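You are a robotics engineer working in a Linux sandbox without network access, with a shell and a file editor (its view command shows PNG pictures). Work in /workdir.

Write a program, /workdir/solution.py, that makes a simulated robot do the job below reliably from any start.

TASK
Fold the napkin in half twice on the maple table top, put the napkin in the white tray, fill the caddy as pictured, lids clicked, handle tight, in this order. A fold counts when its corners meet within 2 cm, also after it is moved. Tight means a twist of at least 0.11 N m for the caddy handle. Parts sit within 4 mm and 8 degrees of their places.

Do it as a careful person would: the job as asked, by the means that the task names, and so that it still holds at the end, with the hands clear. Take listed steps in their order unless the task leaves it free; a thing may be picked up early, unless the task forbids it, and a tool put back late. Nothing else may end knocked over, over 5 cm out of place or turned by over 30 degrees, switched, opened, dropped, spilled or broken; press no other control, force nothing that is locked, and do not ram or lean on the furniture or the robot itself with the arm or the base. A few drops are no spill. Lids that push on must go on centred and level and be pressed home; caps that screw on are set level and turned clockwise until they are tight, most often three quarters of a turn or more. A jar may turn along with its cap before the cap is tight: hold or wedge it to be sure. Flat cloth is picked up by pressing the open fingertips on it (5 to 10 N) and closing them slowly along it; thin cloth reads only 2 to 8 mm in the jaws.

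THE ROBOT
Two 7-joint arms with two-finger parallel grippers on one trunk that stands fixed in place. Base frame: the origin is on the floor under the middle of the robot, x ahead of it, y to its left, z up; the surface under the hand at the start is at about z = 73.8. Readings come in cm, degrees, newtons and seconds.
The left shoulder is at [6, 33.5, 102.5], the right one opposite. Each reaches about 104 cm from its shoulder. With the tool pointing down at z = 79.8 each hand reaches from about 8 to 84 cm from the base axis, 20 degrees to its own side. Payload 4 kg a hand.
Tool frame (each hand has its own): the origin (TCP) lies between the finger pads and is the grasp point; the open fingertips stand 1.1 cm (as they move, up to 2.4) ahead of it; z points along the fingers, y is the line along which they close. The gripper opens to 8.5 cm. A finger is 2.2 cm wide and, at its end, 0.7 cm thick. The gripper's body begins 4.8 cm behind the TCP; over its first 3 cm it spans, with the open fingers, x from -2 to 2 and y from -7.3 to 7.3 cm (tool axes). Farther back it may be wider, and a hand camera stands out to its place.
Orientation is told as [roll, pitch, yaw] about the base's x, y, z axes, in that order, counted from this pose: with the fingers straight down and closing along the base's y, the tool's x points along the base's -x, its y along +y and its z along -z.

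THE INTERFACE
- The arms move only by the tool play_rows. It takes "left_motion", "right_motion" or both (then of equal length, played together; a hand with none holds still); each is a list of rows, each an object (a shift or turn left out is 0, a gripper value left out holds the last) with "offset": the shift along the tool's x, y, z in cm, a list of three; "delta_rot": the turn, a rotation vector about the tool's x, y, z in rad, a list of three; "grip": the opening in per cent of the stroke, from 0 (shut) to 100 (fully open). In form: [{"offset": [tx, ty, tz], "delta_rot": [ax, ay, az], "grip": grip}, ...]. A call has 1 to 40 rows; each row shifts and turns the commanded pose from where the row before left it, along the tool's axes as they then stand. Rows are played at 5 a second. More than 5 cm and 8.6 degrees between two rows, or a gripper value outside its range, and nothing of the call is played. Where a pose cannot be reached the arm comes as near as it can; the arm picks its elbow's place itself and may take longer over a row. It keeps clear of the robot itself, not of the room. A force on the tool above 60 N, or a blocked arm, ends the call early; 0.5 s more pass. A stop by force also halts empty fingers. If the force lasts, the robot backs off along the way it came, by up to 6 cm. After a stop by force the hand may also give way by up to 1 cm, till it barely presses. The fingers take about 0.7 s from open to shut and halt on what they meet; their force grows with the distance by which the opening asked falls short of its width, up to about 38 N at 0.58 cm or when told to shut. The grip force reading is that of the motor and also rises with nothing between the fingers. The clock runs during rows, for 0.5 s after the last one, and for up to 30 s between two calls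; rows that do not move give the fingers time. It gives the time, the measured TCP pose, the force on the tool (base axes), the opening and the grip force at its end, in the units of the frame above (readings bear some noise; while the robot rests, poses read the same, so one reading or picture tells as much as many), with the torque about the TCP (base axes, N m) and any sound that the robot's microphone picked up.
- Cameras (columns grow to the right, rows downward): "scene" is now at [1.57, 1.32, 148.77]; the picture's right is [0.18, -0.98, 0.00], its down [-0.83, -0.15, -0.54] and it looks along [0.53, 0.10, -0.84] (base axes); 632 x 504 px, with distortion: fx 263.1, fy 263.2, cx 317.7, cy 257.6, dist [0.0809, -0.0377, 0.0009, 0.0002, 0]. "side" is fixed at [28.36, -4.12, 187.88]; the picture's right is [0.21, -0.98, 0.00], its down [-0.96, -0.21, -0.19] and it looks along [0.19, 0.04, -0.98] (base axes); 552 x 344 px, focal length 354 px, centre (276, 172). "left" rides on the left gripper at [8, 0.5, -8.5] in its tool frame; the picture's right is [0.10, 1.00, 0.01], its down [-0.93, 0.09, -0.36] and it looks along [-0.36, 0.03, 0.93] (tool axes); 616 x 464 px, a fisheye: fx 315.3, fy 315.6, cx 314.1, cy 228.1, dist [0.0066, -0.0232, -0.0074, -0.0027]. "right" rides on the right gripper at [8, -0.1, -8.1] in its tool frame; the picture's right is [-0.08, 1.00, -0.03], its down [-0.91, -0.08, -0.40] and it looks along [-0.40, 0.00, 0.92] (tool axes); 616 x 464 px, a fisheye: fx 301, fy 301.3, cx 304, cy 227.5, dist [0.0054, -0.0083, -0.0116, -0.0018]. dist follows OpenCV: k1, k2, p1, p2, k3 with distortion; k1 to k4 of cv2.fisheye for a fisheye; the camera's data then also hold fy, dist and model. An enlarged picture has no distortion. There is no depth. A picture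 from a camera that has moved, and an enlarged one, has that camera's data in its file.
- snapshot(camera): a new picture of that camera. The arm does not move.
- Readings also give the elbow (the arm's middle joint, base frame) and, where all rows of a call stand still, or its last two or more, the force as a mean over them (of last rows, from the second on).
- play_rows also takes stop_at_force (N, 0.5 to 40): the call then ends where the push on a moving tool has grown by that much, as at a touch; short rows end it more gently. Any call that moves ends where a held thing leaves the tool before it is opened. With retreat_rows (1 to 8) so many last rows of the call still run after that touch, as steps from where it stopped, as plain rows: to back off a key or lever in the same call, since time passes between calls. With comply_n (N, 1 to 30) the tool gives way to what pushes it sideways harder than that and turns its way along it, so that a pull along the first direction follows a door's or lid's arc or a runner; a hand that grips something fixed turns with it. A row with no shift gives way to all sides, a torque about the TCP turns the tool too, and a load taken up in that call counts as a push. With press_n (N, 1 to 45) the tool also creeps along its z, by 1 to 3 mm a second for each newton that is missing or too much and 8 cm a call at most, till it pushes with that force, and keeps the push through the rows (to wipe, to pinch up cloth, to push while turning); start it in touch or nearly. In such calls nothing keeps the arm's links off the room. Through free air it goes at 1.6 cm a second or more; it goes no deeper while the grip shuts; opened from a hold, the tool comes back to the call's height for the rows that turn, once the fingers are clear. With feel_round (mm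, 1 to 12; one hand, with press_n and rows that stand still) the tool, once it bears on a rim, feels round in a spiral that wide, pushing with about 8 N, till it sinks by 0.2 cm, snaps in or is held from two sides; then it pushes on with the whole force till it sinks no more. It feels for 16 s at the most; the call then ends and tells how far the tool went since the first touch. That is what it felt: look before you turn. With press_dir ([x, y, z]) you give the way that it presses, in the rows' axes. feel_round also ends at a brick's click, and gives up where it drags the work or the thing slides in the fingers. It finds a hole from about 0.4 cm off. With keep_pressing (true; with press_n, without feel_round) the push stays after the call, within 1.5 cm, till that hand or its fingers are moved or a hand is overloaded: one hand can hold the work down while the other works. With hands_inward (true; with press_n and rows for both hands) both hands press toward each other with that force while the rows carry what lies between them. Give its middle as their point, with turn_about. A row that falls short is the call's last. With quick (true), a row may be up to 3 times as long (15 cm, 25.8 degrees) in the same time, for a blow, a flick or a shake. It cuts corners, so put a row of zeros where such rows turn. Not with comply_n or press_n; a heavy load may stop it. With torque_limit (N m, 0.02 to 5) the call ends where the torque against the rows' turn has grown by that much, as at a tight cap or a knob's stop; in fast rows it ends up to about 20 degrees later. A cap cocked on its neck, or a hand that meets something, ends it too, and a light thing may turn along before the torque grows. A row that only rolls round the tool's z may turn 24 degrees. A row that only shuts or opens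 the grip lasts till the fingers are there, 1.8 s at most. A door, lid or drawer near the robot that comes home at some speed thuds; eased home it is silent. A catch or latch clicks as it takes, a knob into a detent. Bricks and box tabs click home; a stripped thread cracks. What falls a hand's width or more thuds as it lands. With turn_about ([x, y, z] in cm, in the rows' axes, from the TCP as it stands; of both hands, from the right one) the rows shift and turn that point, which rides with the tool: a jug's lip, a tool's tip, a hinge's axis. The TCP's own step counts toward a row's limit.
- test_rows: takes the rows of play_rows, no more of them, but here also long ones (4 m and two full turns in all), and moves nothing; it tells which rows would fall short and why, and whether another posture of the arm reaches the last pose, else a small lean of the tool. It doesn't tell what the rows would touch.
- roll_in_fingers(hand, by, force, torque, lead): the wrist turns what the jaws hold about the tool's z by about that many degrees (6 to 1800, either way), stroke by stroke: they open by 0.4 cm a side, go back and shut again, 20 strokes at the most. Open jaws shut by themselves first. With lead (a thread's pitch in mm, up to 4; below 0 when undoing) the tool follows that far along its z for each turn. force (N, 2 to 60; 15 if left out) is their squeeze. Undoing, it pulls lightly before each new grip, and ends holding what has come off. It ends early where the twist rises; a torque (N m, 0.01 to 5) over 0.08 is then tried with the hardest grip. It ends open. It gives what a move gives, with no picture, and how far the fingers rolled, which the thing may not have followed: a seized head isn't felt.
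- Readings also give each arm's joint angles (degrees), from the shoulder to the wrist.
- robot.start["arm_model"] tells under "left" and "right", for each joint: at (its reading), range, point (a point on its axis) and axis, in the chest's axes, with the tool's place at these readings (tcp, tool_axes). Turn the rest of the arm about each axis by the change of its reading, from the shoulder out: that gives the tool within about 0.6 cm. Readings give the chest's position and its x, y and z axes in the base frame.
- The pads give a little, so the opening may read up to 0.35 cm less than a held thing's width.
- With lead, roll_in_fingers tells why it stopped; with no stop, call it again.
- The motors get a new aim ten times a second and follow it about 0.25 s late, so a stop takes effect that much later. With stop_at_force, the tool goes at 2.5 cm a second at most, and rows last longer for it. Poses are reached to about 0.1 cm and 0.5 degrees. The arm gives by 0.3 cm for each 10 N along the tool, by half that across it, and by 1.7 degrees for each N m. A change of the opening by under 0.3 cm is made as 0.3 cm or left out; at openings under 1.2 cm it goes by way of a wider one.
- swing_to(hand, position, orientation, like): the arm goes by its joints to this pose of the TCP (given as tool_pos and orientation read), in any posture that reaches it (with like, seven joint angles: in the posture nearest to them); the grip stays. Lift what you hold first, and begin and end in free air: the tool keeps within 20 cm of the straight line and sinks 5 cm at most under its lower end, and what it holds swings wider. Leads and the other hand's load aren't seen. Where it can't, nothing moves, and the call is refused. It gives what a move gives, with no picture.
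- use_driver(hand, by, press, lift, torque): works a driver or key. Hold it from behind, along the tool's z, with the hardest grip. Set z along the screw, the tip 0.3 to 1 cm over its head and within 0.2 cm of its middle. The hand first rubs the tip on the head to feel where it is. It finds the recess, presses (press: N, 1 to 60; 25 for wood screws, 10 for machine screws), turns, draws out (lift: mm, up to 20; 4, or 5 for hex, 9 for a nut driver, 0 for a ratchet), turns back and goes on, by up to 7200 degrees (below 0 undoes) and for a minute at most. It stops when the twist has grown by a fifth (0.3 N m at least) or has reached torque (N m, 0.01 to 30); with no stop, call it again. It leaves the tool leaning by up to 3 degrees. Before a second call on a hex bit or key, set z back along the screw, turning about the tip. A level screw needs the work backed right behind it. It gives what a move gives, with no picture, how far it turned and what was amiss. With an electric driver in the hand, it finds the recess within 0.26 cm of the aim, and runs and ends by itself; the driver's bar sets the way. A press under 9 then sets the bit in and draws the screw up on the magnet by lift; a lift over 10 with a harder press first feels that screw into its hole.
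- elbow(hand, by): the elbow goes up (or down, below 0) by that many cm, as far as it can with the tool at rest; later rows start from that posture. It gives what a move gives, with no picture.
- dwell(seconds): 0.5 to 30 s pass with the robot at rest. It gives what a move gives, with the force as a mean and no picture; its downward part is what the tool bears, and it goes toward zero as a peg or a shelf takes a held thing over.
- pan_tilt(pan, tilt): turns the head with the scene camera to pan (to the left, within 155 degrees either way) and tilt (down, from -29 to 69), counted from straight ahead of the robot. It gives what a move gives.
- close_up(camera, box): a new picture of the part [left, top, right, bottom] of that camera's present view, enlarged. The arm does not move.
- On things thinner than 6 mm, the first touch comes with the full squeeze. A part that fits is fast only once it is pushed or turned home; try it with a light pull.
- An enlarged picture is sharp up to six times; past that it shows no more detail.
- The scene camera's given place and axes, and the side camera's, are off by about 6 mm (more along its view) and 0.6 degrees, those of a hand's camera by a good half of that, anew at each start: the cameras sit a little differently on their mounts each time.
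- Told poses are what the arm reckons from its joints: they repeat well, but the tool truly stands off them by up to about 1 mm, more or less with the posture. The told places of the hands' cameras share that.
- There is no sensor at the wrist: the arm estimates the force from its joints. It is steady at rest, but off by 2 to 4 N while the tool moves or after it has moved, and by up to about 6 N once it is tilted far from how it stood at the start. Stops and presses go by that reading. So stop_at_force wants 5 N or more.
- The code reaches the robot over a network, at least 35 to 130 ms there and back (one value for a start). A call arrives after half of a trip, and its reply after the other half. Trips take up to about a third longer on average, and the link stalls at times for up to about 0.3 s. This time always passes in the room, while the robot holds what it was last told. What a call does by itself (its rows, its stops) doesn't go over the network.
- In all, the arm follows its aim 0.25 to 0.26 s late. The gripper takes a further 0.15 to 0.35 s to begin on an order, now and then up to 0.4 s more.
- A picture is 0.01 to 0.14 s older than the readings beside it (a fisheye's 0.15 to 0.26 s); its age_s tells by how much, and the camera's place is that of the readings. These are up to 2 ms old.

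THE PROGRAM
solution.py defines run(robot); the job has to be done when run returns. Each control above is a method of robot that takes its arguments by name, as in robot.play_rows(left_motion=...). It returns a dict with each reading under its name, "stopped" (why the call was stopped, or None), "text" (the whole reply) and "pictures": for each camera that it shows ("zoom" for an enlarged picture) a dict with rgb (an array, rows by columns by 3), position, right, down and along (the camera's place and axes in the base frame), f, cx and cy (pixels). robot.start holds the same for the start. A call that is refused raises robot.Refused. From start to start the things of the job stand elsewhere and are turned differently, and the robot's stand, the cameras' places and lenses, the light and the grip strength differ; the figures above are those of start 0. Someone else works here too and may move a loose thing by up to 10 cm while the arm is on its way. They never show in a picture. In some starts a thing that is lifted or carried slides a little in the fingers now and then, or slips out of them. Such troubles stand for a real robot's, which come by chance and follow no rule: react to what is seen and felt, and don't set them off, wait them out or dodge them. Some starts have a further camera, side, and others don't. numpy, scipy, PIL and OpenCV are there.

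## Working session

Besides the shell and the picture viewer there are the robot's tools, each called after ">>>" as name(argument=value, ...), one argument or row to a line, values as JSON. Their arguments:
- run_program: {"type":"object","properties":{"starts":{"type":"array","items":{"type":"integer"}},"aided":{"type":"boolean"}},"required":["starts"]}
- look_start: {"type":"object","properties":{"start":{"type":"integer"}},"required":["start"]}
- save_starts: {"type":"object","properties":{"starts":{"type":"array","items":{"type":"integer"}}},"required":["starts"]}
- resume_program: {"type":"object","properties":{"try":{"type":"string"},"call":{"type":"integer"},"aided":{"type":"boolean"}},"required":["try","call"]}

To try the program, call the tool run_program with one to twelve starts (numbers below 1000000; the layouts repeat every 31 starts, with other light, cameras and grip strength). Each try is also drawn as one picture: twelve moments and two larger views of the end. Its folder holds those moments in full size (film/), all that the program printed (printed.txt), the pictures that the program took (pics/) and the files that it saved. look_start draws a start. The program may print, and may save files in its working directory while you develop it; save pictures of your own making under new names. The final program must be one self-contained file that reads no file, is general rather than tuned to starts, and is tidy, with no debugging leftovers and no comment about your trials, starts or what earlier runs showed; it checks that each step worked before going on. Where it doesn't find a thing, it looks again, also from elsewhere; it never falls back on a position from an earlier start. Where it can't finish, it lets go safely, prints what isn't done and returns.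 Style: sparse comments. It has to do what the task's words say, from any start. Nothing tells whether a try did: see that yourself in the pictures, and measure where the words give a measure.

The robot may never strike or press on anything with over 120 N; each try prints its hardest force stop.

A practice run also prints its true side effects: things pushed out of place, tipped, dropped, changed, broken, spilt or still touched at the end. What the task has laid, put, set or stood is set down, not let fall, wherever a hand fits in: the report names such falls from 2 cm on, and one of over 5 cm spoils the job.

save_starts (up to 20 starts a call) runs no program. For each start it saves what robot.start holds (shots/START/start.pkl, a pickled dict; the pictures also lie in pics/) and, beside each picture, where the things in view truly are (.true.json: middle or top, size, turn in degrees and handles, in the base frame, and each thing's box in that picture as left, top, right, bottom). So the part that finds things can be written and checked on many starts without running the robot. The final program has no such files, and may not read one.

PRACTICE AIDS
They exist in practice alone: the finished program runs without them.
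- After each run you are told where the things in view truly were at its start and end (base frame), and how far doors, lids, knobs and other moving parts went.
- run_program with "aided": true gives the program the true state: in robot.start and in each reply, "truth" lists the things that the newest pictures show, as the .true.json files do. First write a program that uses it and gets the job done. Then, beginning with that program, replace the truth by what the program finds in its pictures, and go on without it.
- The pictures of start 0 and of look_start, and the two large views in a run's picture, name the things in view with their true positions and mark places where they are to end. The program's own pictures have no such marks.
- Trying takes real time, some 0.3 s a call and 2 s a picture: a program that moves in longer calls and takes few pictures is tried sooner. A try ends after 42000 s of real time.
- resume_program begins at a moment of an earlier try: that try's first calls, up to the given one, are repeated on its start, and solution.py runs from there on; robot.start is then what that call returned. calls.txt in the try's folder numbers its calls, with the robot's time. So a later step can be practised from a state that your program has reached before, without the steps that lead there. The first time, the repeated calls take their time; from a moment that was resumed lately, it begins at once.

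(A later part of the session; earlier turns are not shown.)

```bash
cd /workdir && cat src/h_cloth.py && cat dev/t3.py && cat dev/mk.sh && cat dev/br.sh && cat dev/devlib.py
```

```text
NAPKIN, CHECK, HEM = 32., 1.165, 0.855

Corner = collections.namedtuple('Corner', 'xy yaw score plain')
Border = collections.namedtuple('Border', 'xy yaw plainness')


def standard(values):
    values = values - values.mean(-1, keepdims=True)
    return values / (np.linalg.norm(values, axis=-1, keepdims=True) + 1e-9)


class Cloth(Photo):
    """The checked napkin as a picture shows it."""

    def __init__(self, site, view, middle, half):
        self.table = table = site.table
        self.eye = view.eye
        self.view = view  # DEV
        super().__init__(view, middle, half, site.level(0.2), 0.15)
        self.blue = -self.tint.real - self.tint.imag
        open_top = table.in_view(view, self.xy, table.z) & ~self.covered(view, table.z, site.posts(['napkin', 'tray']))
        open_top &= self.rgb.max(2) > 25
        checks = open_top & (self.blue > 0.2) & (hue_gap(self.tint, 'blue') < 35)
        checks = self.reshaped(self.reshaped(checks, cv2.MORPH_OPEN, 0.15), cv2.MORPH_CLOSE, 1.1)
        near = ndimage.distance_transform_edt(~self.largest(checks)) * self.cell
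        bare = ~self.covered(view, table.z, site.posts(['napkin'])) & ~site.in_tray(self.xy, 0.)
        pale = table.woodiness(self.tint) < 0.5
        self.mask = self.largest(self.reshaped(open_top & pale & (near <= 1.9 * bare), cv2.MORPH_OPEN, 0.3))
        self.spots = self.xy[self.mask]
        self.area = len(self.spots) * self.cell ** 2

    def reshaped(self, mask, operation, radius):
        return cv2.morphologyEx(mask.astype(np.uint8), operation, self.disc(radius)) > 0

    @staticmethod
    def largest(mask):
        labels, count = ndimage.label(mask)
        return labels == 1 + np.argmax(np.bincount(labels.ravel(), minlength=2)[1:])

    def covered(self, view, z, posts):
        """The cells that these posts hide."""
        mask = np.zeros((self.n, self.n), np.uint8)
        for *xy, radius, top in posts:
            ends = self.to_cells([xy, view.eye[:2] + (xy - view.eye[:2]) * (view.eye[2] - z) / (view.eye[2] - z - top)])
            cv2.line(mask, *np.round(ends).astype(int).tolist(), 1, int(2 * radius / self.cell) + 2)
        return mask > 0

    def pick(self, raster, places):
        cells = (places - complex(*self.origin)) / self.cell + (0.5 + 0.5j)
        return raster[cells.imag.astype(int).clip(0, self.n - 1), cells.real.astype(int).clip(0, self.n - 1)]

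    def corners(self):
        """The napkin's own corners that lie flat and free. Their edges run along yaw and yaw + 90 degrees."""
        steps = HEM + (np.arange(-2, 9) + 0.5) * CHECK / 3
        patch = np.add.outer(steps, 1j * steps).ravel()
        patch = patch[np.abs(patch) < 4.3]
        around = np.r_[steps - 0.5j, 1j * steps - 0.5]
        first, second = ((-1) ** ((part(patch) - HEM) // CHECK) for part in (np.real, np.imag))
        patterns = standard(np.array([first + second, first - second]))
        share = self.mean(self.mask, 2.5)
        rim = self.reshaped(self.mask, cv2.MORPH_DILATE, 0.7) & (share > 0.14) & (share < 0.33)
        places, yaws = self.xy[rim] @ [1, 1j], np.arange(0, 360, 4)
        scores = np.zeros((self.n, self.n))
        kinds = np.zeros((self.n, self.n), int)
        trials = []
        for spin in np.exp(1j * np.radians(yaws)):
            inner, outer = (np.add.outer(places, offsets * spin) for offsets in (patch, around))
            shape = self.pick(self.mask, inner).mean(1) ** 2 * (1 - self.pick(self.mask, outer).mean(1))
            trials += list(np.abs(patterns @ standard(self.pick(self.blue, inner)).T) * shape)
        scores[rim], kinds[rim] = np.max(trials, 0), np.argmax(trials, 0)
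        return [Corner(xy, yaws[kinds[cell] // 2], score, kinds[cell] % 2 == 0)
                for xy, cell, score in self.peaks(scores, 0.7, 4, 3.)]

    def near_corners(self):
        """The two corners of a whole hem that lies stretched out nearest to the robot, or none."""
        pairs = [(a, b) for a, b in itertools.permutations(self.corners, 2)
                 if a.plain != b.plain and 22 < norm(a.xy - b.xy) < NAPKIN + 1.5
                 and abs(wrap(heading(b.xy - a.xy) - a.yaw)) < 30 and abs(wrap(heading(a.xy - b.xy) - b.yaw - 90)) < 30]
        return min(pairs, key=lambda pair: self.table.local(pair[0].xy + pair[1].xy)[0], default=())

    def footprint(self):
        """The spots that are cloth even if the heap stands up and hides the table behind it."""
        sight = self.spots - self.eye[:2]
        return self.spots[self.read(self.mask, self.spots + 2.2 * sight / (self.eye[2] - self.table.z)) > 0.5]

    def border(self):
        """Points a centimetre apart, anticlockwise round the cloth, and how plainly each lies on a flat, straight hem."""
        line = max(cv2.findContours(self.mask.astype(np.uint8), cv2.RETR_EXTERNAL, cv2.CHAIN_APPROX_NONE)[0], key=len)
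        line = ndimage.gaussian_filter1d(self.to_xy(line[::-1, 0]), 2, axis=0, mode='wrap') @ [1, 1j]
        walked = np.cumsum(np.abs(line - np.roll(line, 1)))
        line = np.interp(np.arange(1, walked[-1]), walked, line)
        chords = np.roll(line, -3) - np.roll(line, 3)
        window = np.add.outer(np.arange(-7.5, 8), 1j * np.arange(1, 9)).ravel() * CHECK / 4
        blue = standard(self.pick(self.blue, line[:, None] + np.outer(chords / np.abs(chords), window)))
        waves = [np.abs(blue @ np.exp(1j * np.pi * part(window) / CHECK)) for part in (np.real, np.imag)]
        plainness = 2 * np.min(waves, 0) / np.sqrt(len(window)) * np.interp(np.abs(chords), [5.5, 5.85], [0, 1])
        return Border(np.c_[line.real, line.imag], np.degrees(np.angle(chords)), plainness)

    def locate(self, corner, goal):
        """Count checks from a corner to a point of the cloth: its place, and how clear the checks were on the way."""
        axes = way(corner.yaw + np.array([0, 90])).T
        steps = np.linspace(-2, 2, 17) * CHECK
        window = np.stack(np.meshgrid(steps, steps), -1).reshape(-1, 2)
        weights = np.outer(np.hanning(17), np.hanning(17)).ravel() / 64
        place = corner.xy + goal @ axes
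        for _ in range(4):
            spots = np.linspace(corner.xy + 2.5 * axes.sum(0), place, 40)[:, None] + window
            blue = self.read(self.blue, spots)
            blue -= (blue @ weights)[:, None]
            blue /= np.sqrt(blue ** 2 @ weights + 1e-6)[:, None]
            carrier = 1j * np.exp(-1j * np.pi * ((spots - corner.xy) @ axes.T - HEM) / CHECK)
            waves = np.einsum('nm,nmk->nk', blue * weights, carrier)
            slip = np.unwrap(np.angle(waves * np.sign(waves[0].real)), axis=0)[-1] * CHECK / np.pi
            place = corner.xy + (goal - slip) @ axes
        return place, np.abs(waves).min() / 0.45

    def box(self):
        """The smallest rectangle round the cloth: middle, the long side's yaw, length and width."""
        middle, sides, yaw = cv2.minAreaRect(self.spots.astype(np.float32))
        return np.array(middle), yaw + 90 * (sides[1] > sides[0]), max(sides), min(sides)

    def posts(self):
        """The heap as upright cylinders, highest in its middle."""
        depth = (ndimage.distance_transform_edt(self.mask) * self.cell)[::8, ::8]
        keep = (depth > 0.5) & ((depth < 2) | (np.indices(depth.shape) % 2 == 0).all(0))
        return [(*xy, min(d, 2.), min(1 + d, 4.5)) for xy, d in zip(self.xy[::8, ::8][keep], depth[keep])]
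@guarded
def run(bot):
    site=Site(bot)
    site.explore(); site.feel_table(); site.calibrate(); check(site); snapshot(site)
    F=Folder(Picker(site)); log('lane',F.lane())
    F.fold_once(); F.fold_again(); F.into_tray()
#!/bin/bash
# mk.sh exp.py : library + dev helpers + experiment -> solution.py
cd /workdir; cat src/*.py dev/devlib.py "$@" > solution.py; python3 -m py_compile solution.py
#!/bin/bash
# br.sh n [width]: non-call lines of the n newest runs
cd /workdir; for d in $(ls runs | tail -$1); do echo "== $d"; grep -v '^  #\|^    \s*[~^]\|^  File\|^Traceback\|^    [a-zA-Z]' runs/$d/log.txt | cut -c1-${2:-200}; done


# ---- dev helpers ----
import time, pickle, os, re
_LOG = open('log.txt', 'w', buffering=1)
np.set_printoptions(precision=2, suppress=True, linewidth=200)
def log(*a): _LOG.write(' '.join(map(str,a))+'\n')
def print(*a): log('PRINT',*a)
class Spy:
    def __init__(s, robot):
        s._r = robot; s.Refused = robot.Refused; s.n = 0; s.t0 = time.time(); s.truth = {}
        s.resumed = None
        s.start = robot.start
        if 'arm_model' not in robot.start or robot.start.get('time_s', 1) > 0:
            k = int(re.search(r'start(\d+)', os.getcwd()).group(1))
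            s.start = pickle.load(open(f'/workdir/dev/starts/{k}.pkl', 'rb')); s.resumed = robot.start
        else:
            k = int(re.search(r'start(\d+)', os.getcwd()).group(1))
            pickle.dump(dict(robot.start), open(f'/workdir/dev/starts/{k}.pkl', 'wb'))
        s.k = k
        for t in (s.start.get('truth') or []) + (robot.start.get('truth') or []): s.truth[t['name']] = t
    def __getattr__(s, name):
        def f(**kw):
            t = time.time(); s.n += 1
            try: o = getattr(s._r, name)(**kw)
            except s.Refused as e:
                log(f'  #{s.n} {name} REFUSED {e}'); raise
            for th in o.get('truth') or []: s.truth[th['name']] = th
            hs = [h for h in ('left', 'right') if h + '_motion' in kw or kw.get('hand') == h]
            ex = ' '.join(f"{h[0].upper()} {o[h+'_tool_pos']} {o[h+'_orientation']} F{o[h+'_force']} g{o[h+'_finger_gap']} j{[round(x) for x in o[h+'_joint angles']]}" for h in hs if h + '_tool_pos' in o)
            opt = {k: v for k, v in kw.items() if 'motion' not in k and k not in ('hand', 'position', 'orientation', 'like')}
            log(f"  #{s.n} {name} {opt or ''} r{time.time()-t:.1f} t{o.get('time_s','')} {ex} {(o.get('stopped') or '')[:150]}")
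            return o
        return f
def dev_bot(robot):
    global SPY
    SPY = Spy(robot); bot = Bot(SPY)
    if SPY.resumed is not None:
        bot.state.update(SPY.resumed)
        if 'left_tool_pos' not in SPY.resumed: bot.wait(0.5)
        bot.look('scene')
    return bot
def nap(tag=''):
    n = SPY.truth.get('napkin')
    if n: log('NAP', tag, n['own_corners'], 'open', n['lies_open'], 'top', n['top_z'], {k: v for k, v in n.items() if k not in ('own_corners', 'lies_open', 'top_z', 'box', 'name', 'corners')})
    return n and np.array(n['own_corners'])

def checkpoint(site,tag):
    """state for resume_program"""
    b=site.bot; plain=lambda s:s and tuple(s)
    d=dict(errors=b.errors,whites=b.whites,wood=b.wood,table=dict(site.table.__dict__),caddy=plain(site.caddy),tray=plain(site.tray),parts={n:tuple(p) for n,p in site.parts.items()},
           fitted=site.fitted,ahead=site.ahead,arm=site.arm.name,heap=site.heap,n=SPY.n)
    pickle.dump(d,open(f'state_{tag}.pkl','wb'))
def restore(site,path):
    d=pickle.load(open(path,'rb')); b=site.bot
    b.errors,b.whites,b.wood=d['errors'],d['whites'],d['wood']; site.table=Table.__new__(Table); site.table.__dict__.update(d['table'])
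    site.caddy,site.tray=Sighting(*d['caddy']),Sighting(*d['tray']); site.parts={n:Sighting(*p) for n,p in d['parts'].items()}
    site.fitted,site.ahead,site.arm,site.heap=d['fitted'],d['ahead'],getattr(b,d['arm']),d['heap']; SPY.n+=d['n']
def check(site):
    T=SPY.truth
    nm=lambda n:'caddy handle' if n[1]=='wooden' else n[1]+(' sprinkle shaker' if n[0]=='shaker' else ' shaker lid')
    if T: log('CHECK z %.2f'%(site.table.z-T['maple table top']['top'][2]),len(site.parts),np.array([norm(p.xy-T[nm(n)]['centre'][:2]) for n,p in site.parts.items() if nm(n) in T]))
def guarded(f):
    def run(robot):
        try: f(dev_bot(robot))
        except Exception:
            import traceback; log(traceback.format_exc())
    return run
SHOTS=[0]
def snapshot(site):
    """table-aligned top view with mask outline and corners"""
    tb,c=site.table,site.cloth; k=0.14
    S,Tt=np.meshgrid(np.arange(42,-4,-k),np.arange(80,20,-k),indexing='ij')
    xy=tb.corner+S[...,None]*tb.inward+Tt[...,None]*tb.leftward
    im=c.view.sample(np.dstack([xy,np.full(S.shape,tb.z+.2)])).copy()
    m=c.read(c.mask,xy)>0.5; im[m&~ndimage.binary_erosion(m)]=(0,255,0)
    px=lambda p:tuple(int(v) for v in ((np.array([42,80])-tb.local(p))/k)[::-1])
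    for q in c.corners: cv2.circle(im,px(q.xy),7,(255,0,0),1)
    n=SPY.truth.get('napkin')
    if n:
        cs=np.array(n['own_corners'])
        for i,p in enumerate(cs): cv2.putText(im,str(i),px(p),0,0.45,(255,255,0),1)
        D=np.linalg.norm(cs[:,None]-cs,axis=2)
        log('NAP',SHOTS[0],'call',SPY.n,n['lies_open'],*((' '.join('%.1f,%.1f,%.1f'%(*tb.local(p),p[2]-tb.z) for p in cs),'near',np.sort(D,1)[:,1].round(1),'spread %.1f'%D.max(),'box %.1f %.1f'%c.box()[2:]) if np.sort(D,1)[:,1].max()<6 else ()))
    cv2.imwrite(f'pics/9{SHOTS[0]:02d}.png',im[:,:,::-1]); checkpoint(site,SHOTS[0]); SHOTS[0]+=1
def resumed(bot,run,tag):
    site=Site(bot); restore(site,f'/workdir/runs/{run}/state_{tag}.pkl'); site.survey(); SHOTS[0]=10*(tag//10+1)
    return site,Folder(Picker(site))
def hanging(site,tag='HANG',arms=None):
    if not SPY.truth: return
    b=site.bot; tb=site.table; m=np.mean([a.tip for a in arms or b.arms],0); keep(b.zoom('scene',m-7*UP,16))
    log(tag,' '.join('%.1f,%.1f,%.1f'%(*(tb.local(p)-tb.local(m)),p[2]-m[2]) for p in np.array(SPY.truth['napkin']['own_corners'])))

import json
P={}
def params(**d):
    q=json.load(open('/workdir/dev/queue.json')); P.update(d)
    if q: P.update(q[0]); log('PARAMS',q[0]); json.dump(q[1:],open('/workdir/dev/queue.json','w'))
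KEPT=[0]
def keep(view,flip=False):
    cv2.imwrite(f'pics/k{KEPT[0]:02d}.png',view.rgb[::-1,::-1,::-1] if flip else view.rgb[:,:,::-1]); KEPT[0]+=1
def lag(site):
    if not P.get('lag'): return
    b=site.bot; b.wait(0.5); c=np.array(SPY.truth['napkin']['own_corners']); log(' lag',np.linalg.norm(c-b.right.tip,axis=1).round(1),b.left.gap,b.right.gap)
def lag2(site,tag=''):
    b=site.bot; b.wait(0.5); c=site.table.local(np.array(SPY.truth['napkin']['own_corners']))
    log(' ',tag,'len %.1f lag %.1f %.1f across %.1f %.1f s %.1f %.1f mid %.1f'%(c[0,1]-c[1,1],c[3,1]-c[0,1],c[1,1]-c[2,1],c[3,0]-c[0,0],c[2,0]-c[1,0],c[0,0],c[1,0],c[:,1].mean()-site.table.local(b.right.tip)[1]),b.left.gap,b.right.gap)
```

```bash
cd /workdir && cat src/e_site.py
```

```text
ROUGH_TABLE_HEIGHT = 74.
HANDLE, UPRIGHT = ('handle', 'wooden'), ('knob', 'wooden')
RADII = {'handle': HANDLE_RADIUS, 'knob': HANDLE_RADIUS, 'shaker': SHAKER_RADIUS, 'lid': LID_RADIUS}
HEIGHTS = {'handle': 2 * HANDLE_RADIUS, 'knob': HANDLE_LENGTH, 'shaker': SHAKER_HEIGHT, 'lid': LID_HEIGHT}
FINDERS = {'shaker': find_shakers, 'lid': find_lids}

Stance = collections.namedtuple('Stance', 'cost pos axes')


def hand_balls(gap):
    """The hand as balls in the tool frame: x, y, z and radius."""
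    reach, pad = tip_reach(gap), gap / 2
    finger = [(x, pad + 0.4 + 0.1 * z, reach - z, 0.45) for x in (-0.7, 0.7) for z in (0.45, 1.3, 2.2)]
    finger += [(0, pad + 0.8, reach - 3.4, 1.1), (0, pad + 1.5, reach - 5.2, 1.6), (0, 3.2 + pad / 2, -6.3, 2.)]
    half = np.array(finger + [(0, 1.6, -6.6, 2.)])
    body = [(0, 0, -12, 4.3), (0, 0, -18, 4.8), (0, 0, -24, 4.8), (0, 0, -30, 5.5), (-4.8, 0, -12.5, 2.2)]
    camera = [(8.6, 0, -9.7, 2.2), (6, 0, -12, 1.5), (5.5, 0, -18, 4.2)]
    return np.vstack([half, half * [1, -1, 1, 1], body, camera])


def part_posts(kind, xy, yaw):
    steps = (-3.4, 0, 3.4) if kind == 'handle' else (0,)
    return [(*(xy + s * way(yaw)), RADII[kind] + 0.3 * bool(s), HEIGHTS[kind]) for s in steps]


def tilted(yaws, tilts):
    """All these yaws with all these leans about the line along which the fingers close."""
    yaws, tilts = (np.ravel(v).astype(float) for v in np.meshgrid(yaws, tilts))
    return yaws, (way(yaws) * tilts).T


class Site:
    """What stands where on the table, and how the hands get about between it."""

    def __init__(self, bot):
        self.bot = bot
        self.ahead = bot.state['head pan, tilt'][0]
        self.table = self.caddy = self.tray = self.cloth = self.scene = self.arm = self.stood_at = None
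        self.heap = []
        self.parts = {}
        self.fitted = {}

    def level(self, height):
        return self.table.z + height

    def well(self, colour):
        return self.caddy.xy + spun(WELLS[colour], self.caddy.yaw)

    def in_tray(self, xy, margin):
        return np.abs((xy - self.tray.xy) @ way(self.tray.yaw + np.array([0, 90]))).max(-1) < TRAY_HALF + margin

    def posts(self, skip=()):
        """Everything on the table as upright cylinders: x, y, radius and height."""
        posts = [post for name, part in self.parts.items() if name not in skip
                 for post in part_posts(name[0], part.xy, part.yaw)]
        posts += [(*(self.caddy.xy if name == HANDLE else self.well(name[1])), RADII[name[0]], top)
                  for name, top in self.fitted.items() if name not in skip]
        if 'caddy' not in skip:
            posts += [(*(self.caddy.xy + spun(offset, self.caddy.yaw)), 1.7, CADDY_HEIGHT)
                      for offset in itertools.product(np.linspace(-5.1, 5.1, 5), repeat=2)]
        if 'tray' not in skip:
            rim = Outline.square(TRAY_HALF - 0.6, 0.3, 14).placed(self.tray.xy, self.tray.yaw)
            posts += [(p.real, p.imag, 0.8, TRAY_HEIGHT) for p in rim.points]
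        if 'napkin' not in skip:
            posts += self.heap
        return np.array(posts)

    def room(self, centres, radii, skip=()):
        """The distance from each ball to the nearest thing on the table."""
        heights = centres[..., 2] - self.table.z
        room = np.full(heights.shape, 30.)
        posts = self.posts(skip)
        flat = centres.reshape(-1, 3)[:, :2]
        posts = posts[np.all((posts[:, :2] > flat.min(0) - 10) & (posts[:, :2] < flat.max(0) + 10), axis=1)]
        for x, y, radius, top in posts:
            aside, above = np.hypot(centres[..., 0] - x, centres[..., 1] - y) - radius, heights - top
            room = np.minimum(room, np.hypot(np.maximum(aside, 0), np.maximum(above, 0))
                              + np.minimum(np.maximum(aside, above), 0))
        for foot, yaw in self.table.boards:
            behind, across = ((centres[..., :2] - foot) @ way(yaw + a) for a in (0, 90))
            beyond = np.array([(BOARD_SLOPE * heights - behind - 0.5) * 0.89, behind - BOARD_FOOT,
                               np.abs(across) - BOARD_HALF - 0.5, heights - BOARD_HEIGHT])
            room = np.minimum(room, np.linalg.norm(np.maximum(beyond, 0), axis=0) + np.minimum(beyond.max(0), 0))
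        return room - radii

    def clearance(self, pos, axes, gap, skip=(), load=()):
        """The room that the hand and its load have at each of many poses."""
        balls = np.vstack([hand_balls(gap), *load])
        centres = pos[:, None] + np.einsum('nij,mj->nmi', axes, balls[:, :3])
        over_table = np.where(balls[:, 2] < -4, centres[..., 2] - balls[:, 3] - self.table.z, 30)
        return np.minimum(self.room(centres, balls[:, 3], skip), over_table).min(1)

    def stances(self, arm, point, depth, yaws, leans, gap, skip=()):
        """Poses that have the point this deep along the fingers, each with a cost for strain and lack of room."""
        axes = tool(yaws, leans)
        pos = point - axes[..., 2] * depth
        room = self.clearance(pos, axes, gap, skip)
        cost = (arm.strain(pos, axes, yaws) + 0.6 * np.linalg.norm(leans, axis=1)
                + 80 * np.maximum(0, 0.5 - room) + 5 * np.maximum(0, 2 - room))
        return [Stance(*stance) for stance in zip(cost, pos, axes)]

    def stance(self, *arguments, **options):
        return min(self.stances(*arguments, **options), key=lambda stance: stance.cost)

    def route(self, arm, pos, R, gap=None, skip=(), load=()):
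        """Poses that lead up, across and down to a pose, no higher than the things between demand."""
        widest = max(arm.gap, gap or 0)
        for z in min(arm.pos[2], pos[2]) + np.arange(0, 42, 1.5):
            first = arm.within_reach(at(arm.pos, max(z, arm.pos[2])), arm.axes)
            last = arm.within_reach(at(pos, max(z, pos[2])), R)
            across = arm.path(last, R, start=(first, arm.axes), speed=1.5)
            room = self.clearance(*map(np.array, zip(*across)), widest, skip, load)
            if room.min() > 1:
                break
        poses = arm.path(first) if norm(first - arm.pos) > 0.1 else []
        poses += poses[-1:] + arm.path(last, R, start=(first, arm.axes), speed=3.5 if len(load) else 4.5)
        return poses + (poses[-1:] + arm.path(pos, R, start=poses[-1]) if norm(last - pos) > 0.1 else [])

    def travel(self, arm, pos, R, gap=None, skip=(), load=()):
        for _ in range(2):
            poses = self.route(arm, pos, R, gap, skip, load)
            stopped = arm.play(arm.rows(poses + poses[-1:] * 2, gap))
            if stopped and len(load):
                raise Trouble(stopped)
            if norm(arm.pos - pos) < 0.8 and angle_between(arm.axes, R) < 2.5:
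                return
            blocked = norm(arm.force) > 9
            self.unwind(arm, pos, R)
            if blocked:
                break
        raise Trouble(f'the {arm.name} hand does not reach its place')

    def unwind(self, arm, pos, R):
        """Take up a fresh posture high above a pose."""
        arm.move(arm.within_reach(at(arm.pos, max(arm.pos[2], self.level(30))), arm.axes))
        try:
            arm.swing(arm.within_reach(at(pos, max(pos[2], self.level(34))), R), R)
        except self.bot.robot.Refused:
            pass

    def parking(self, arm):
        bearing = arm.side * 38 + self.ahead * (1.5 if arm.side * self.ahead > 0 else 0.5)
        return at(arm.shoulder[:2] + 35 * way(bearing), ROUGH_TABLE_HEIGHT + 33), tool(bearing + 180)

    def park(self, *arms):
        """Take the hands out of the head camera's view."""
        motions = {}
        for arm in arms or self.bot.arms:
            pos, R = self.parking(arm)
            if norm(arm.pos - pos) > 2:
                motions[arm] = arm.rows(self.route(arm, pos, R) if self.tray else arm.path(pos, R))
        if motions:
            self.bot.play(motions)

    def explore(self):
        """Find the table, the caddy and the tray, turning the head where they are not in view."""
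        straight = self.ahead
        for pan in (0, -30, 30, -60, 60):
            self.ahead = straight + pan
            self.park()
            self.bot.call('pan_tilt', pan=self.ahead, tilt=53)
            self.scene = view = self.bot.panorama()
            self.bot.whites['scene'] = view.white = white_of(view.rgb)
            self.table = Table(view, ROUGH_TABLE_HEIGHT)
            self.bot.wood = view.wood = self.table.wood
            if self.take_stock():
                self.arm = min(self.bot.arms, key=lambda arm: norm(self.caddy.xy - arm.shoulder[:2]) + 8 * arm.side)
                return
        raise Trouble('the caddy and the tray are not to be seen')

    def survey(self):
        self.park()
        self.scene = self.bot.panorama()
        self.take_stock()

    def take_stock(self):
        view, table = self.scene, self.table
        caddy = find_caddy(view, table.spot(28, 35), 42, self.level(CADDY_HEIGHT), table.in_view) or self.caddy
        tray = find_tray(view, table.spot(28, 70), 48, self.level(TRAY_HEIGHT), table.in_view) or self.tray
        if not (caddy and tray):
            return False
        self.caddy, self.tray, self.parts = caddy, tray, {}
        self.add_sightings(view, table.spot(28, table.local(caddy.xy)[1] + 10), 42)
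        self.cloth = Cloth(self, view, table.spot(24, table.local(tray.xy)[1] - 18), 44)
        self.heap = self.cloth.posts()
        return True

    def look_at_cloth(self, middle):
        self.cloth = Cloth(self, self.bot.zoom('scene', at(middle, self.table.z), 22), middle, 30)
        self.heap = self.cloth.posts()
        if self.cloth.area < 20:
            raise Trouble('the napkin is not to be seen')

    def add_sightings(self, view, middle, half):
        """Note the parts in a picture that are not yet known."""
        def wanted(*names):
            return not any(name in self.parts or name in self.fitted for name in names)

        for kind, find in FINDERS.items():
            seen = by_colour(find(view, middle, half, self.level(HEIGHTS[kind]), self.unclaimed))
            self.parts.update({(kind, colour): part for colour, part in seen.items() if wanted((kind, colour))})
        if wanted(HANDLE, UPRIGHT):
            seen = {HANDLE: find_handle(view, middle, half, self.level(HANDLE_RADIUS), self.unclaimed)}
            if self.stood_at is not None:
                seen[UPRIGHT] = find_upright_handle(view, self.stood_at, 12, self.level(HANDLE_LENGTH))
            name = max(seen, key=lambda name: seen[name].score if seen[name] else 0)
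            if seen[name]:
                self.parts[name] = seen[name]

    def unclaimed(self, view, xy, z):
        """Which places on a level are in view and do not show a thing that is known already."""
        free = self.table.in_view(view, xy, z)
        claims = [(self.caddy.xy, CADDY_HALF, CADDY_HEIGHT), (self.tray.xy, TRAY_HALF, TRAY_HEIGHT)]
        claims += [(part.xy, 1.7, height) for name, part in self.parts.items() if name != HANDLE
                   for height in np.arange(HEIGHTS[name[0]], 0, -1.4)]
        claims += [(self.well(name[1]), 1.7, height) for name, top in self.fitted.items() if name != HANDLE
                   for height in (top, top - 2)]
        for middle, radius, height in claims:
            seen_at = view.eye[:2] + (middle - view.eye[:2]) * (view.eye[2] - z) / (view.eye[2] - self.level(height))
            free &= np.linalg.norm(xy - seen_at, axis=-1) > radius
        return free & (self.table.local(xy)[..., 1] < self.table.local(self.tray.xy)[1] + 5)

    def bareness(self, spots, radius):
        """The share of bare wood round each spot."""
        photo = Photo(self.scene, self.caddy.xy, 45, self.table.z, 0.25)
        return photo.read(photo.mean(np.abs(photo.tint - self.table.wood) < 0.16, radius), spots)

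    def feel_table(self):
        """Find the table's height by touching a bare spot beside the caddy."""
        arm, table = self.arm, self.table
        spots = Plan(self.caddy.xy, 30, 1.5).xy
        bare = self.bareness(spots, 4.5)
        room = np.minimum(self.room(np.dstack([spots, np.full(bare.shape, table.z)]), 0.), table.local(spots).min(2))
        worth = (60 * bare + 3 * np.minimum(room, 7) - 0.1 * np.linalg.norm(spots - table.spot(16, 36), axis=2)
                 - np.maximum(0, np.abs(np.linalg.norm(spots - arm.shoulder[:2], axis=2) - 50) - 16))
        spot = spots[np.unravel_index(worth.argmax(), worth.shape)]
        _, pos, R = self.stance(arm, at(spot, table.z), tip_reach(0), *tilted(range(0, 360, 15), [0]), 0)
        self.travel(arm, pos + 9 * UP, R, 0)
        arm.move(pos + 4 * UP, R)
        if not arm.move(pos - 4 * UP, R, speed=0.4, stop_at_force=6):
            raise Trouble('the table top was not felt')
        table.z = arm.tip[2]
        arm.shift(5 * UP)

    def landmarks(self, view):
        """Where a picture shows the rings and the round parts."""
        marks = {}
        caddy = find_caddy(view, self.caddy.xy, 12, self.level(CADDY_HEIGHT), within(self.caddy.xy, 3))
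        for colour in WELLS if caddy else ():
            marks['ring', colour] = snap(view, RING, caddy.xy + spun(WELLS[colour], caddy.yaw), 0,
                                         self.level(CADDY_HEIGHT), 0.2, turns=False)
        for name, part in self.parts.items():
            top = self.level(HEIGHTS[name[0]])
            if name != HANDLE and view.sees(at(part.xy, top), 40):
                for seen in FINDERS[name[0]](view, part.xy, 6, top, within(part.xy, 2.5))[:1]:
                    marks[name] = seen[:3]
        return {name: view.project(at(xy, self.level(HEIGHTS.get(name[0], CADDY_HEIGHT))))
                for name, (xy, _, share) in marks.items() if share > 0.7}

    def calibrate(self):
        """Look at the caddy from several sides and find how the cameras truly sit on their mounts."""
        arm, bot = self.arm, self.bot
        crowd = np.mean([self.caddy.xy] + [part.xy for part in self.parts.values()], axis=0)
        shots = [(0, self.scene, self.landmarks(self.scene))]
        for roll, height, share in ((-100, 20, 0.6), (-40, 11, 0.), (20, 22, 1.), (100, 13, 0.2)):
            point = at(self.caddy.xy + share * (crowd - self.caddy.xy), self.level(height))
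            outward = arm.bearing(point)
            yaws, tilts = np.meshgrid(outward + 180 + roll + np.array([-15, 0, 15]), np.arange(0, 31, 5))
            _, pos, R = self.stance(arm, point, 0, yaws.ravel(), np.outer(tilts, way(outward)), STROKE)
            self.travel(arm, pos, R, STROKE)
            view = bot.look(arm.name)
            if len(shots) == 1:
                bot.whites[arm.name] = view.white = self.cast_of(view)
            shots.append((1, view, self.landmarks(view)))
        errors = adjust_mounts(shots, self.caddy, self.parts, self.table.z)
        bot.errors['scene'], bot.errors[arm.name] = errors
        self.scene = self.scene.remounted(errors[0], self.scene.axes)
        self.table = Table(self.scene, self.table.z)
        self.take_stock()

    def cast_of(self, view):
        """A camera's colour cast, from how it shows the bare wood."""
        photo = Photo(self.scene, view.eye, 14, self.table.z, 0.5)
        rgb = view.sample(photo.points(self.table.z))
        shades = tint(rgb[(np.abs(photo.tint - self.table.wood) < 0.1) & (rgb.max(2) < 250) & (rgb.max(2) > 70)])
        return np.median(shades.real) + 1j * np.median(shades.imag) - self.table.wood if len(shades) else 0j


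def within(middle, radius):
    return lambda view, xy, z: np.linalg.norm(xy - middle[:2], axis=-1) < radius


def adjust_mounts(shots, caddy, parts, table):
    """The mounting errors of the head's and the hand's camera that make all pictures agree."""
    names = [name for name in parts if name != HANDLE]

    def misses(guess):
        places = {('ring', colour): at(guess[12:14] + spun(well, guess[14]), table + CADDY_HEIGHT)
                  for colour, well in WELLS.items()}
        places.update({name: at(xy, table + HEIGHTS[name[0]]) for name, xy in zip(names, guess[15:].reshape(-1, 2))})
        result = [guess[:12] / np.repeat([0.7, 0.6, 0.4, 0.35], 3)]
        for camera, view, marks in shots:
            view = view.remounted(guess[6 * camera:6 * camera + 6], view.axes)
            result += [(view.project(places[name]) - pixel) / 0.6 for name, pixel in marks.items()]
        return np.concatenate(result)

    guess = np.concatenate([np.zeros(12), caddy.xy, [caddy.yaw]] + [parts[name].xy for name in names])
    for loss in ('soft_l1', 'cauchy'):
        guess = optimize.least_squares(misses, guess, loss=loss, f_scale=2.5).x
    log('calib', guess[:12], 'rms', np.sqrt(np.mean(misses(guess)[12:] ** 2)) * 0.6, [len(s[2]) for s in shots])  # DEV
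    return guess[:6], guess[6:12]
```

```bash
cd /workdir && cat src/a_geom.py src/b_robot.py
```

```text
"""Fold the napkin twice, lay it in the tray, then assemble the sprinkle caddy."""
import collections
import contextlib
import copy
import functools
import itertools
import re

import cv2
import numpy as np
from scipy import ndimage, optimize
from scipy.spatial.transform import Rotation

UP = np.array([0., 0., 1.])
TOOL_DOWN = np.diag([-1., 1., -1.])


class Trouble(Exception):
    """A step did not work out."""


def norm(v):
    return float(np.linalg.norm(v))


def unit(v):
    return np.asarray(v, float) / max(norm(v), 1e-9)


def wrap(angle, period=360.):
    return (angle + period / 2) % period - period / 2


def heading(v):
    return float(np.degrees(np.arctan2(v[1], v[0])))


def way(angle):
    return np.array([np.cos(np.radians(angle)), np.sin(np.radians(angle))])


def spun(offset, yaw):
    return offset[0] * way(yaw) + offset[1] * way(yaw + 90)


def perp(v):
    return np.array([-v[1], v[0]])


def at(xy, z):
    return np.array([xy[0], xy[1], z], float)


def turn(axis, angle):
    return Rotation.from_rotvec(unit(axis) * np.radians(angle)).as_matrix()


def rotvec(R):
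    return Rotation.from_matrix(R).as_rotvec()


def angle_between(Ra, Rb):
    return float(np.degrees(norm(rotvec(Ra.T @ Rb))))


def tool(yaw, lean=(0., 0.)):
    """Tool axes: turned by yaw, then the fingers swung from straight down toward lean (degrees)."""
    swing = Rotation.from_rotvec(np.radians(lean) @ [[0, -1, 0], [1, 0, 0]])
    return (swing * Rotation.from_rotvec(np.multiply.outer(np.radians(yaw), UP))).as_matrix() @ TOOL_DOWN


def yaw_and_lean(R):
    lean = unit(R[:2, 2]) * np.degrees(np.arccos(np.clip(-R[2, 2], -1, 1)))
    upright = turn([lean[1], -lean[0], 0.], -norm(lean)) @ R
    return heading(-upright[:, 0]), lean


def tip_reach(gap):
    """How far the fingertips stand ahead of the TCP at this opening."""
    return float(np.interp(gap, [0, 2.1, 3.2, 4.2, 5.3, 6.4, 8.5], [2.35, 2.34, 2.28, 2.18, 1.98, 1.71, 1.05]))


class View:
    """A picture with its camera model."""

    def __init__(self, picture):
        self.rgb = np.ascontiguousarray(picture['rgb'])
        self.eye = np.array(picture['position'], float)
        u, _, vt = np.linalg.svd(np.array([picture['right'], picture['down'], picture['along']], float))
        self.axes = u @ vt
        self.focal = np.array([picture['f'], picture.get('fy', picture['f'])], float)
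        self.centre = np.array([picture['cx'], picture['cy']], float) - 0.5
        self.model = picture.get('model')
        self.dist = picture.get('dist')
        self.size = np.array(self.rgb.shape[1::-1])
        self.white = self.wood = 0j

    def remounted(self, error, frame):
        """The same picture from a camera shifted (cm) and turned (degrees) along the rows of frame."""
        view = copy.copy(self)
        view.eye = self.eye + error[:3] @ frame
        view.axes = self.axes @ Rotation.from_rotvec(np.radians(error[3:]) @ frame).as_matrix().T
        return view

    def _bend(self, theta):
        return theta * (1 + sum(k * theta ** (2 * i + 2) for i, k in enumerate(self.dist)))

    def project(self, points):
        c = (np.asarray(points, float) - self.eye) @ self.axes.T
        if self.model == 'fisheye':
            r = np.maximum(np.hypot(c[..., 0], c[..., 1]), 1e-9)
            theta = np.arctan2(r, c[..., 2])
            xy = c[..., :2] * (np.where(theta < 1.05, self._bend(theta), 9.) / r)[..., None]
        else:
            xy = c[..., :2] / np.maximum(c[..., 2:], 1e-3)
            if self.dist is not None:
                k1, k2, p1, p2, k3 = self.dist
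                x, y = xy[..., 0], xy[..., 1]
                r2 = np.minimum(x * x + y * y, 2.4)
                gain = 1 + k1 * r2 + k2 * r2 ** 2 + k3 * r2 ** 3
                xy = np.stack([x * gain + 2 * p1 * x * y + p2 * (r2 + 2 * x * x),
                               y * gain + p1 * (r2 + 2 * y * y) + 2 * p2 * x * y], -1)
        return xy * self.focal + self.centre

    def rays(self, pixels):
        xy = (np.asarray(pixels, float) - self.centre) / self.focal
        if self.model == 'fisheye':
            r = np.maximum(np.linalg.norm(xy, axis=-1, keepdims=True), 1e-9)
            table = np.linspace(0, 1.15, 300)
            xy = xy / r * np.tan(np.interp(r, self._bend(table), table))
        elif self.dist is not None:
            xy = cv2.undistortPoints(xy.reshape(-1, 1, 2), np.eye(3), np.array(self.dist, float)).reshape(xy.shape)
        d = np.concatenate([xy, np.ones_like(xy[..., :1])], -1) @ self.axes
        return d / np.linalg.norm(d, axis=-1, keepdims=True)

    def on_plane(self, pixels, z):
        d = self.rays(pixels)
        return self.eye[:2] + d[..., :2] * (z - self.eye[2]) / np.minimum(d[..., 2:], -1e-3)

    def sees(self, points, margin=0):
        px = self.project(points)
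        return np.all((px >= margin) & (px <= self.size - 1 - margin), axis=-1)

    def sample(self, points):
        """The picture's values at an array of points; zero outside the picture."""
        px = np.clip(self.project(points), -9, 9999).astype(np.float32)
        flat = px.ndim == 2
        px = px[None] if flat else px
        values = cv2.remap(self.rgb, px[..., 0], px[..., 1], cv2.INTER_LINEAR)
        return values[0] if flat else values


class Plan:
    """A square raster of the table seen from above: columns run along x, rows along y."""

    def __init__(self, middle, half, cell):
        self.cell = cell
        self.n = int(round(2 * half / cell)) + 1
        self.origin = np.asarray(middle, float)[:2] - half
        steps = np.arange(self.n) * cell
        self.xy = np.stack(np.meshgrid(steps, steps), -1) + self.origin

    def points(self, z):
        return np.dstack([self.xy, np.broadcast_to(z, self.xy.shape[:2])])

    def to_xy(self, cells):
        return np.asarray(cells, float) * self.cell + self.origin

    def to_cells(self, xy):
        return (np.asarray(xy, float)[..., :2] - self.origin) / self.cell

    def read(self, raster, xy, outside=0.):
        cells = self.to_cells(xy)
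        flat = cells.reshape(-1, 2)
        values = ndimage.map_coordinates(np.asarray(raster, np.float32), flat.T[::-1], order=1, cval=outside)
        return values.reshape(cells.shape[:-1])

    def disc(self, radius):
        k = 2 * max(1, int(round(radius / self.cell))) + 1
        return cv2.getStructuringElement(cv2.MORPH_ELLIPSE, (k, k))


STROKE = 8.5
WRIST = 30.95
STRETCH = 72.


class Arm:
    """Readings and kinematics of one arm."""

    def __init__(self, bot, name, model):
        self.bot, self.name = bot, name
        self.side = 1 if name == 'left' else -1
        pivots = np.array(model['point']) + bot.state['chest position']
        self.shoulder = at(pivots[0], pivots[1][2])

    def reading(self, key):
        return np.array(self.bot.state[f'{self.name}_{key}'], float)

    pos = property(lambda self: self.reading('tool_pos'))
    joints = property(lambda self: self.reading('joint angles'))
    force = property(lambda self: self.reading('force'))
    gap = property(lambda self: float(self.reading('finger_gap')))
    tip = property(lambda self: self.pos + self.axes[:, 2] * tip_reach(self.gap))
    other = property(lambda self: self.bot.right if self.side > 0 else self.bot.left)

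    @property
    def axes(self):
        return Rotation.from_euler('xyz', self.reading('orientation'), degrees=True).as_matrix() @ TOOL_DOWN

    def stretch(self, pos, R):
        return norm(pos - WRIST * R[:, 2] - self.shoulder)

    def bearing(self, pos, R=TOOL_DOWN):
        return heading(at(pos, 0) - WRIST * R[:, 2] - self.shoulder)

    def roll_of(self, pos, R):
        """The wrist's roll at a pose, roughly; its stops lie near +-175 degrees."""
        return wrap(yaw_and_lean(R)[0] - self.bearing(pos, R) - self.side * 174)

    def strain(self, pos, axes, yaws):
        """How awkward each of many poses is for the arm."""
        wrists = pos - WRIST * axes[..., 2] - self.shoulder
        stretch = np.linalg.norm(wrists, axis=-1)
        roll = np.abs(wrap(yaws - np.degrees(np.arctan2(wrists[..., 1], wrists[..., 0])) - self.side * 174))
        return (5 * np.maximum(0, stretch - 70) + 60 * np.maximum(0, stretch - STRETCH)
                + 8 * np.maximum(0, 32 - stretch) + 2 * np.maximum(0, roll - 130) + 0.03 * roll)

    def within_reach(self, pos, R):
        """The nearest pose on the same level that the arm reaches."""
        wrist = pos - WRIST * R[:, 2] - self.shoulder
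        far = norm(wrist[:2])
        return pos - at(unit(wrist[:2]) * max(0., far - np.sqrt(STRETCH ** 2 - wrist[2] ** 2)), 0)

    def path(self, pos, R=None, start=None, speed=4.5, rows=None):
        """Poses on a straight line, the wrist rolling the way round that its stops allow."""
        p0, R0 = start or (self.pos, self.axes)
        pos, R = np.asarray(pos, float), R0 if R is None else R
        (yaw0, lean0), (yaw1, lean1) = yaw_and_lean(R0), yaw_and_lean(R)
        roll0 = self.roll_of(p0, R0)
        if angle_between(R0, self.axes) < 20:
            roll0 += 360 * round((-self.side * self.joints[6] - roll0) / 360)
        swung = wrap(self.bearing(pos, R) - self.bearing(p0, R0))
        sweep = wrap(yaw1 - yaw0)
        roll1 = roll0 + sweep - swung
        if abs(roll1) > 180 and abs(sweep) > 2:
            sweep -= 360 * np.sign(roll1)
        swing = norm(lean1 - lean0)
        least = int(np.ceil(max(1, norm(pos - p0) / speed, np.hypot(abs(sweep) + 0.4 * swing, swing) / 8)))
        n = max(least, rows or 0)
        return [(p0 + (pos - p0) * s, tool(yaw0 + sweep * s, lean0 + (lean1 - lean0) * s))
                for s in np.arange(1, n + 1) / n]

    def rows(self, poses, gaps=None):
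        p0, R0 = self.pos, self.axes
        rows = []
        for i, (p, R) in enumerate(poses):
            rows.append({'offset': (R0.T @ (p - p0)).tolist(), 'delta_rot': rotvec(R0.T @ R).tolist()})
            if gaps is not None:
                rows[-1]['grip'] = float(np.clip(100 * np.broadcast_to(gaps, len(poses))[i] / STROKE, 0, 100))
            p0, R0 = p, R
        return rows

    def play(self, rows, **options):
        return self.bot.play({self: rows}, **options)

    def move(self, pos, R=None, gap=None, speed=4.5, settle=0, **options):
        poses = self.path(pos, R, speed=speed)
        return self.play(self.rows(poses + poses[-1:] * settle, gap), **options)

    def shift(self, by, **options):
        return self.move(self.pos + by, **options)

    def grip(self, gap):
        return self.play([{'grip': float(np.clip(100 * gap / STROKE, 0, 100))}])

    def swing(self, pos, R, **options):
        angles = Rotation.from_matrix(R @ TOOL_DOWN).as_euler('xyz', degrees=True)
        return self.bot.call('swing_to', hand=self.name, position=np.asarray(pos, float).tolist(),
                             orientation=angles.tolist(), **options)


class Bot:
    """The robot's controls with its latest readings."""

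    def __init__(self, robot):
        self.robot = robot
        self.state = dict(robot.start)
        self.left, self.right = self.arms = [Arm(self, n, robot.start['arm_model'][n]) for n in ('left', 'right')]
        self.views = {name: View(p) for name, p in robot.start['pictures'].items()}
        self.mounts = {a.name: (a.axes.T @ (self.views[a.name].eye - a.pos), self.views[a.name].axes @ a.axes)
                       for a in self.arms}
        self.errors = {camera: np.zeros(6) for camera in self.views}
        self.whites = {camera: 0j for camera in self.views}
        self.wood = 0j
        self.clicks = 0

    def call(self, control, **arguments):
        reply = getattr(self.robot, control)(**arguments)
        self.state.update(reply)
        self.clicks += bool(re.search(r'heard.*(snap|click)', reply.get('text') or ''))
        return reply

    def play(self, motions, **options):
        """Play rows of one or both arms; gives why they were stopped, or None."""
        count = max(len(rows) for rows in motions.values())
        for first in range(0, count, 40):
            parts = {f'{arm.name}_motion': (rows + [{}] * (count - len(rows)))[first:first + 40]
                     for arm, rows in motions.items()}
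            stopped = self.call('play_rows', **parts, **options)['stopped']
            if stopped:
                return stopped
        return None

    def move_both(self, goals, speed=4.5, gap=None, **options):
        n = max(len(arm.path(*goal, speed=speed)) for arm, goal in goals.items())
        return self.play({arm: arm.rows(arm.path(*goal, rows=n), gap) for arm, goal in goals.items()}, **options)

    def wait(self, seconds):
        self.call('dwell', seconds=seconds)

    def look(self, camera):
        self.views[camera] = View(self.call('snapshot', camera=camera)['pictures'][camera])
        return self.corrected(camera, self.views[camera])

    def corrected(self, camera, view):
        view = view.remounted(self.errors[camera], self.lens(camera).axes)
        view.white, view.wood = self.whites[camera], self.wood
        return view

    def lens(self, camera):
        """The camera's present geometry as told, without taking a picture."""
        view = copy.copy(self.views[camera])
        if camera in self.mounts:
            arm = getattr(self, camera)
            view.eye, view.axes = arm.pos + arm.axes @ self.mounts[camera][0], self.mounts[camera][1] @ arm.axes.T
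        return view

    def enlarge(self, camera, middle, share):
        size = self.views[camera].size
        half = size * share / 2
        middle = np.clip(middle, half, size - half)
        box = [int(round(v)) for v in (*(middle - half), *(middle + half))]
        return self.corrected(camera, View(self.call('close_up', camera=camera, box=box)['pictures']['zoom']))

    def zoom(self, camera, point, radius):
        lens = self.lens(camera)
        offset = np.asarray(point) - lens.eye
        depth = norm(offset) if camera in self.mounts else (offset @ lens.axes[2]) ** 2 / norm(offset)
        share = np.clip(2 * lens.focal[0] * np.arctan(radius / depth) / lens.size[1], 1 / 6, 0.9)
        return self.enlarge(camera, lens.project(point), share)

    def panorama(self):
        whole, share = self.look('scene'), 0.27
        middles = np.array(list(itertools.product((-1.5, -0.5, 0.5, 1.5), (0.5, -0.5)))) * 0.88 * share * whole.size
        return stitch(whole, [self.enlarge('scene', whole.centre + middle, share) for middle in middles])
```

```bash
cd /workdir && dev/mk.sh dev/t3.py
```

```text
(no output)
```

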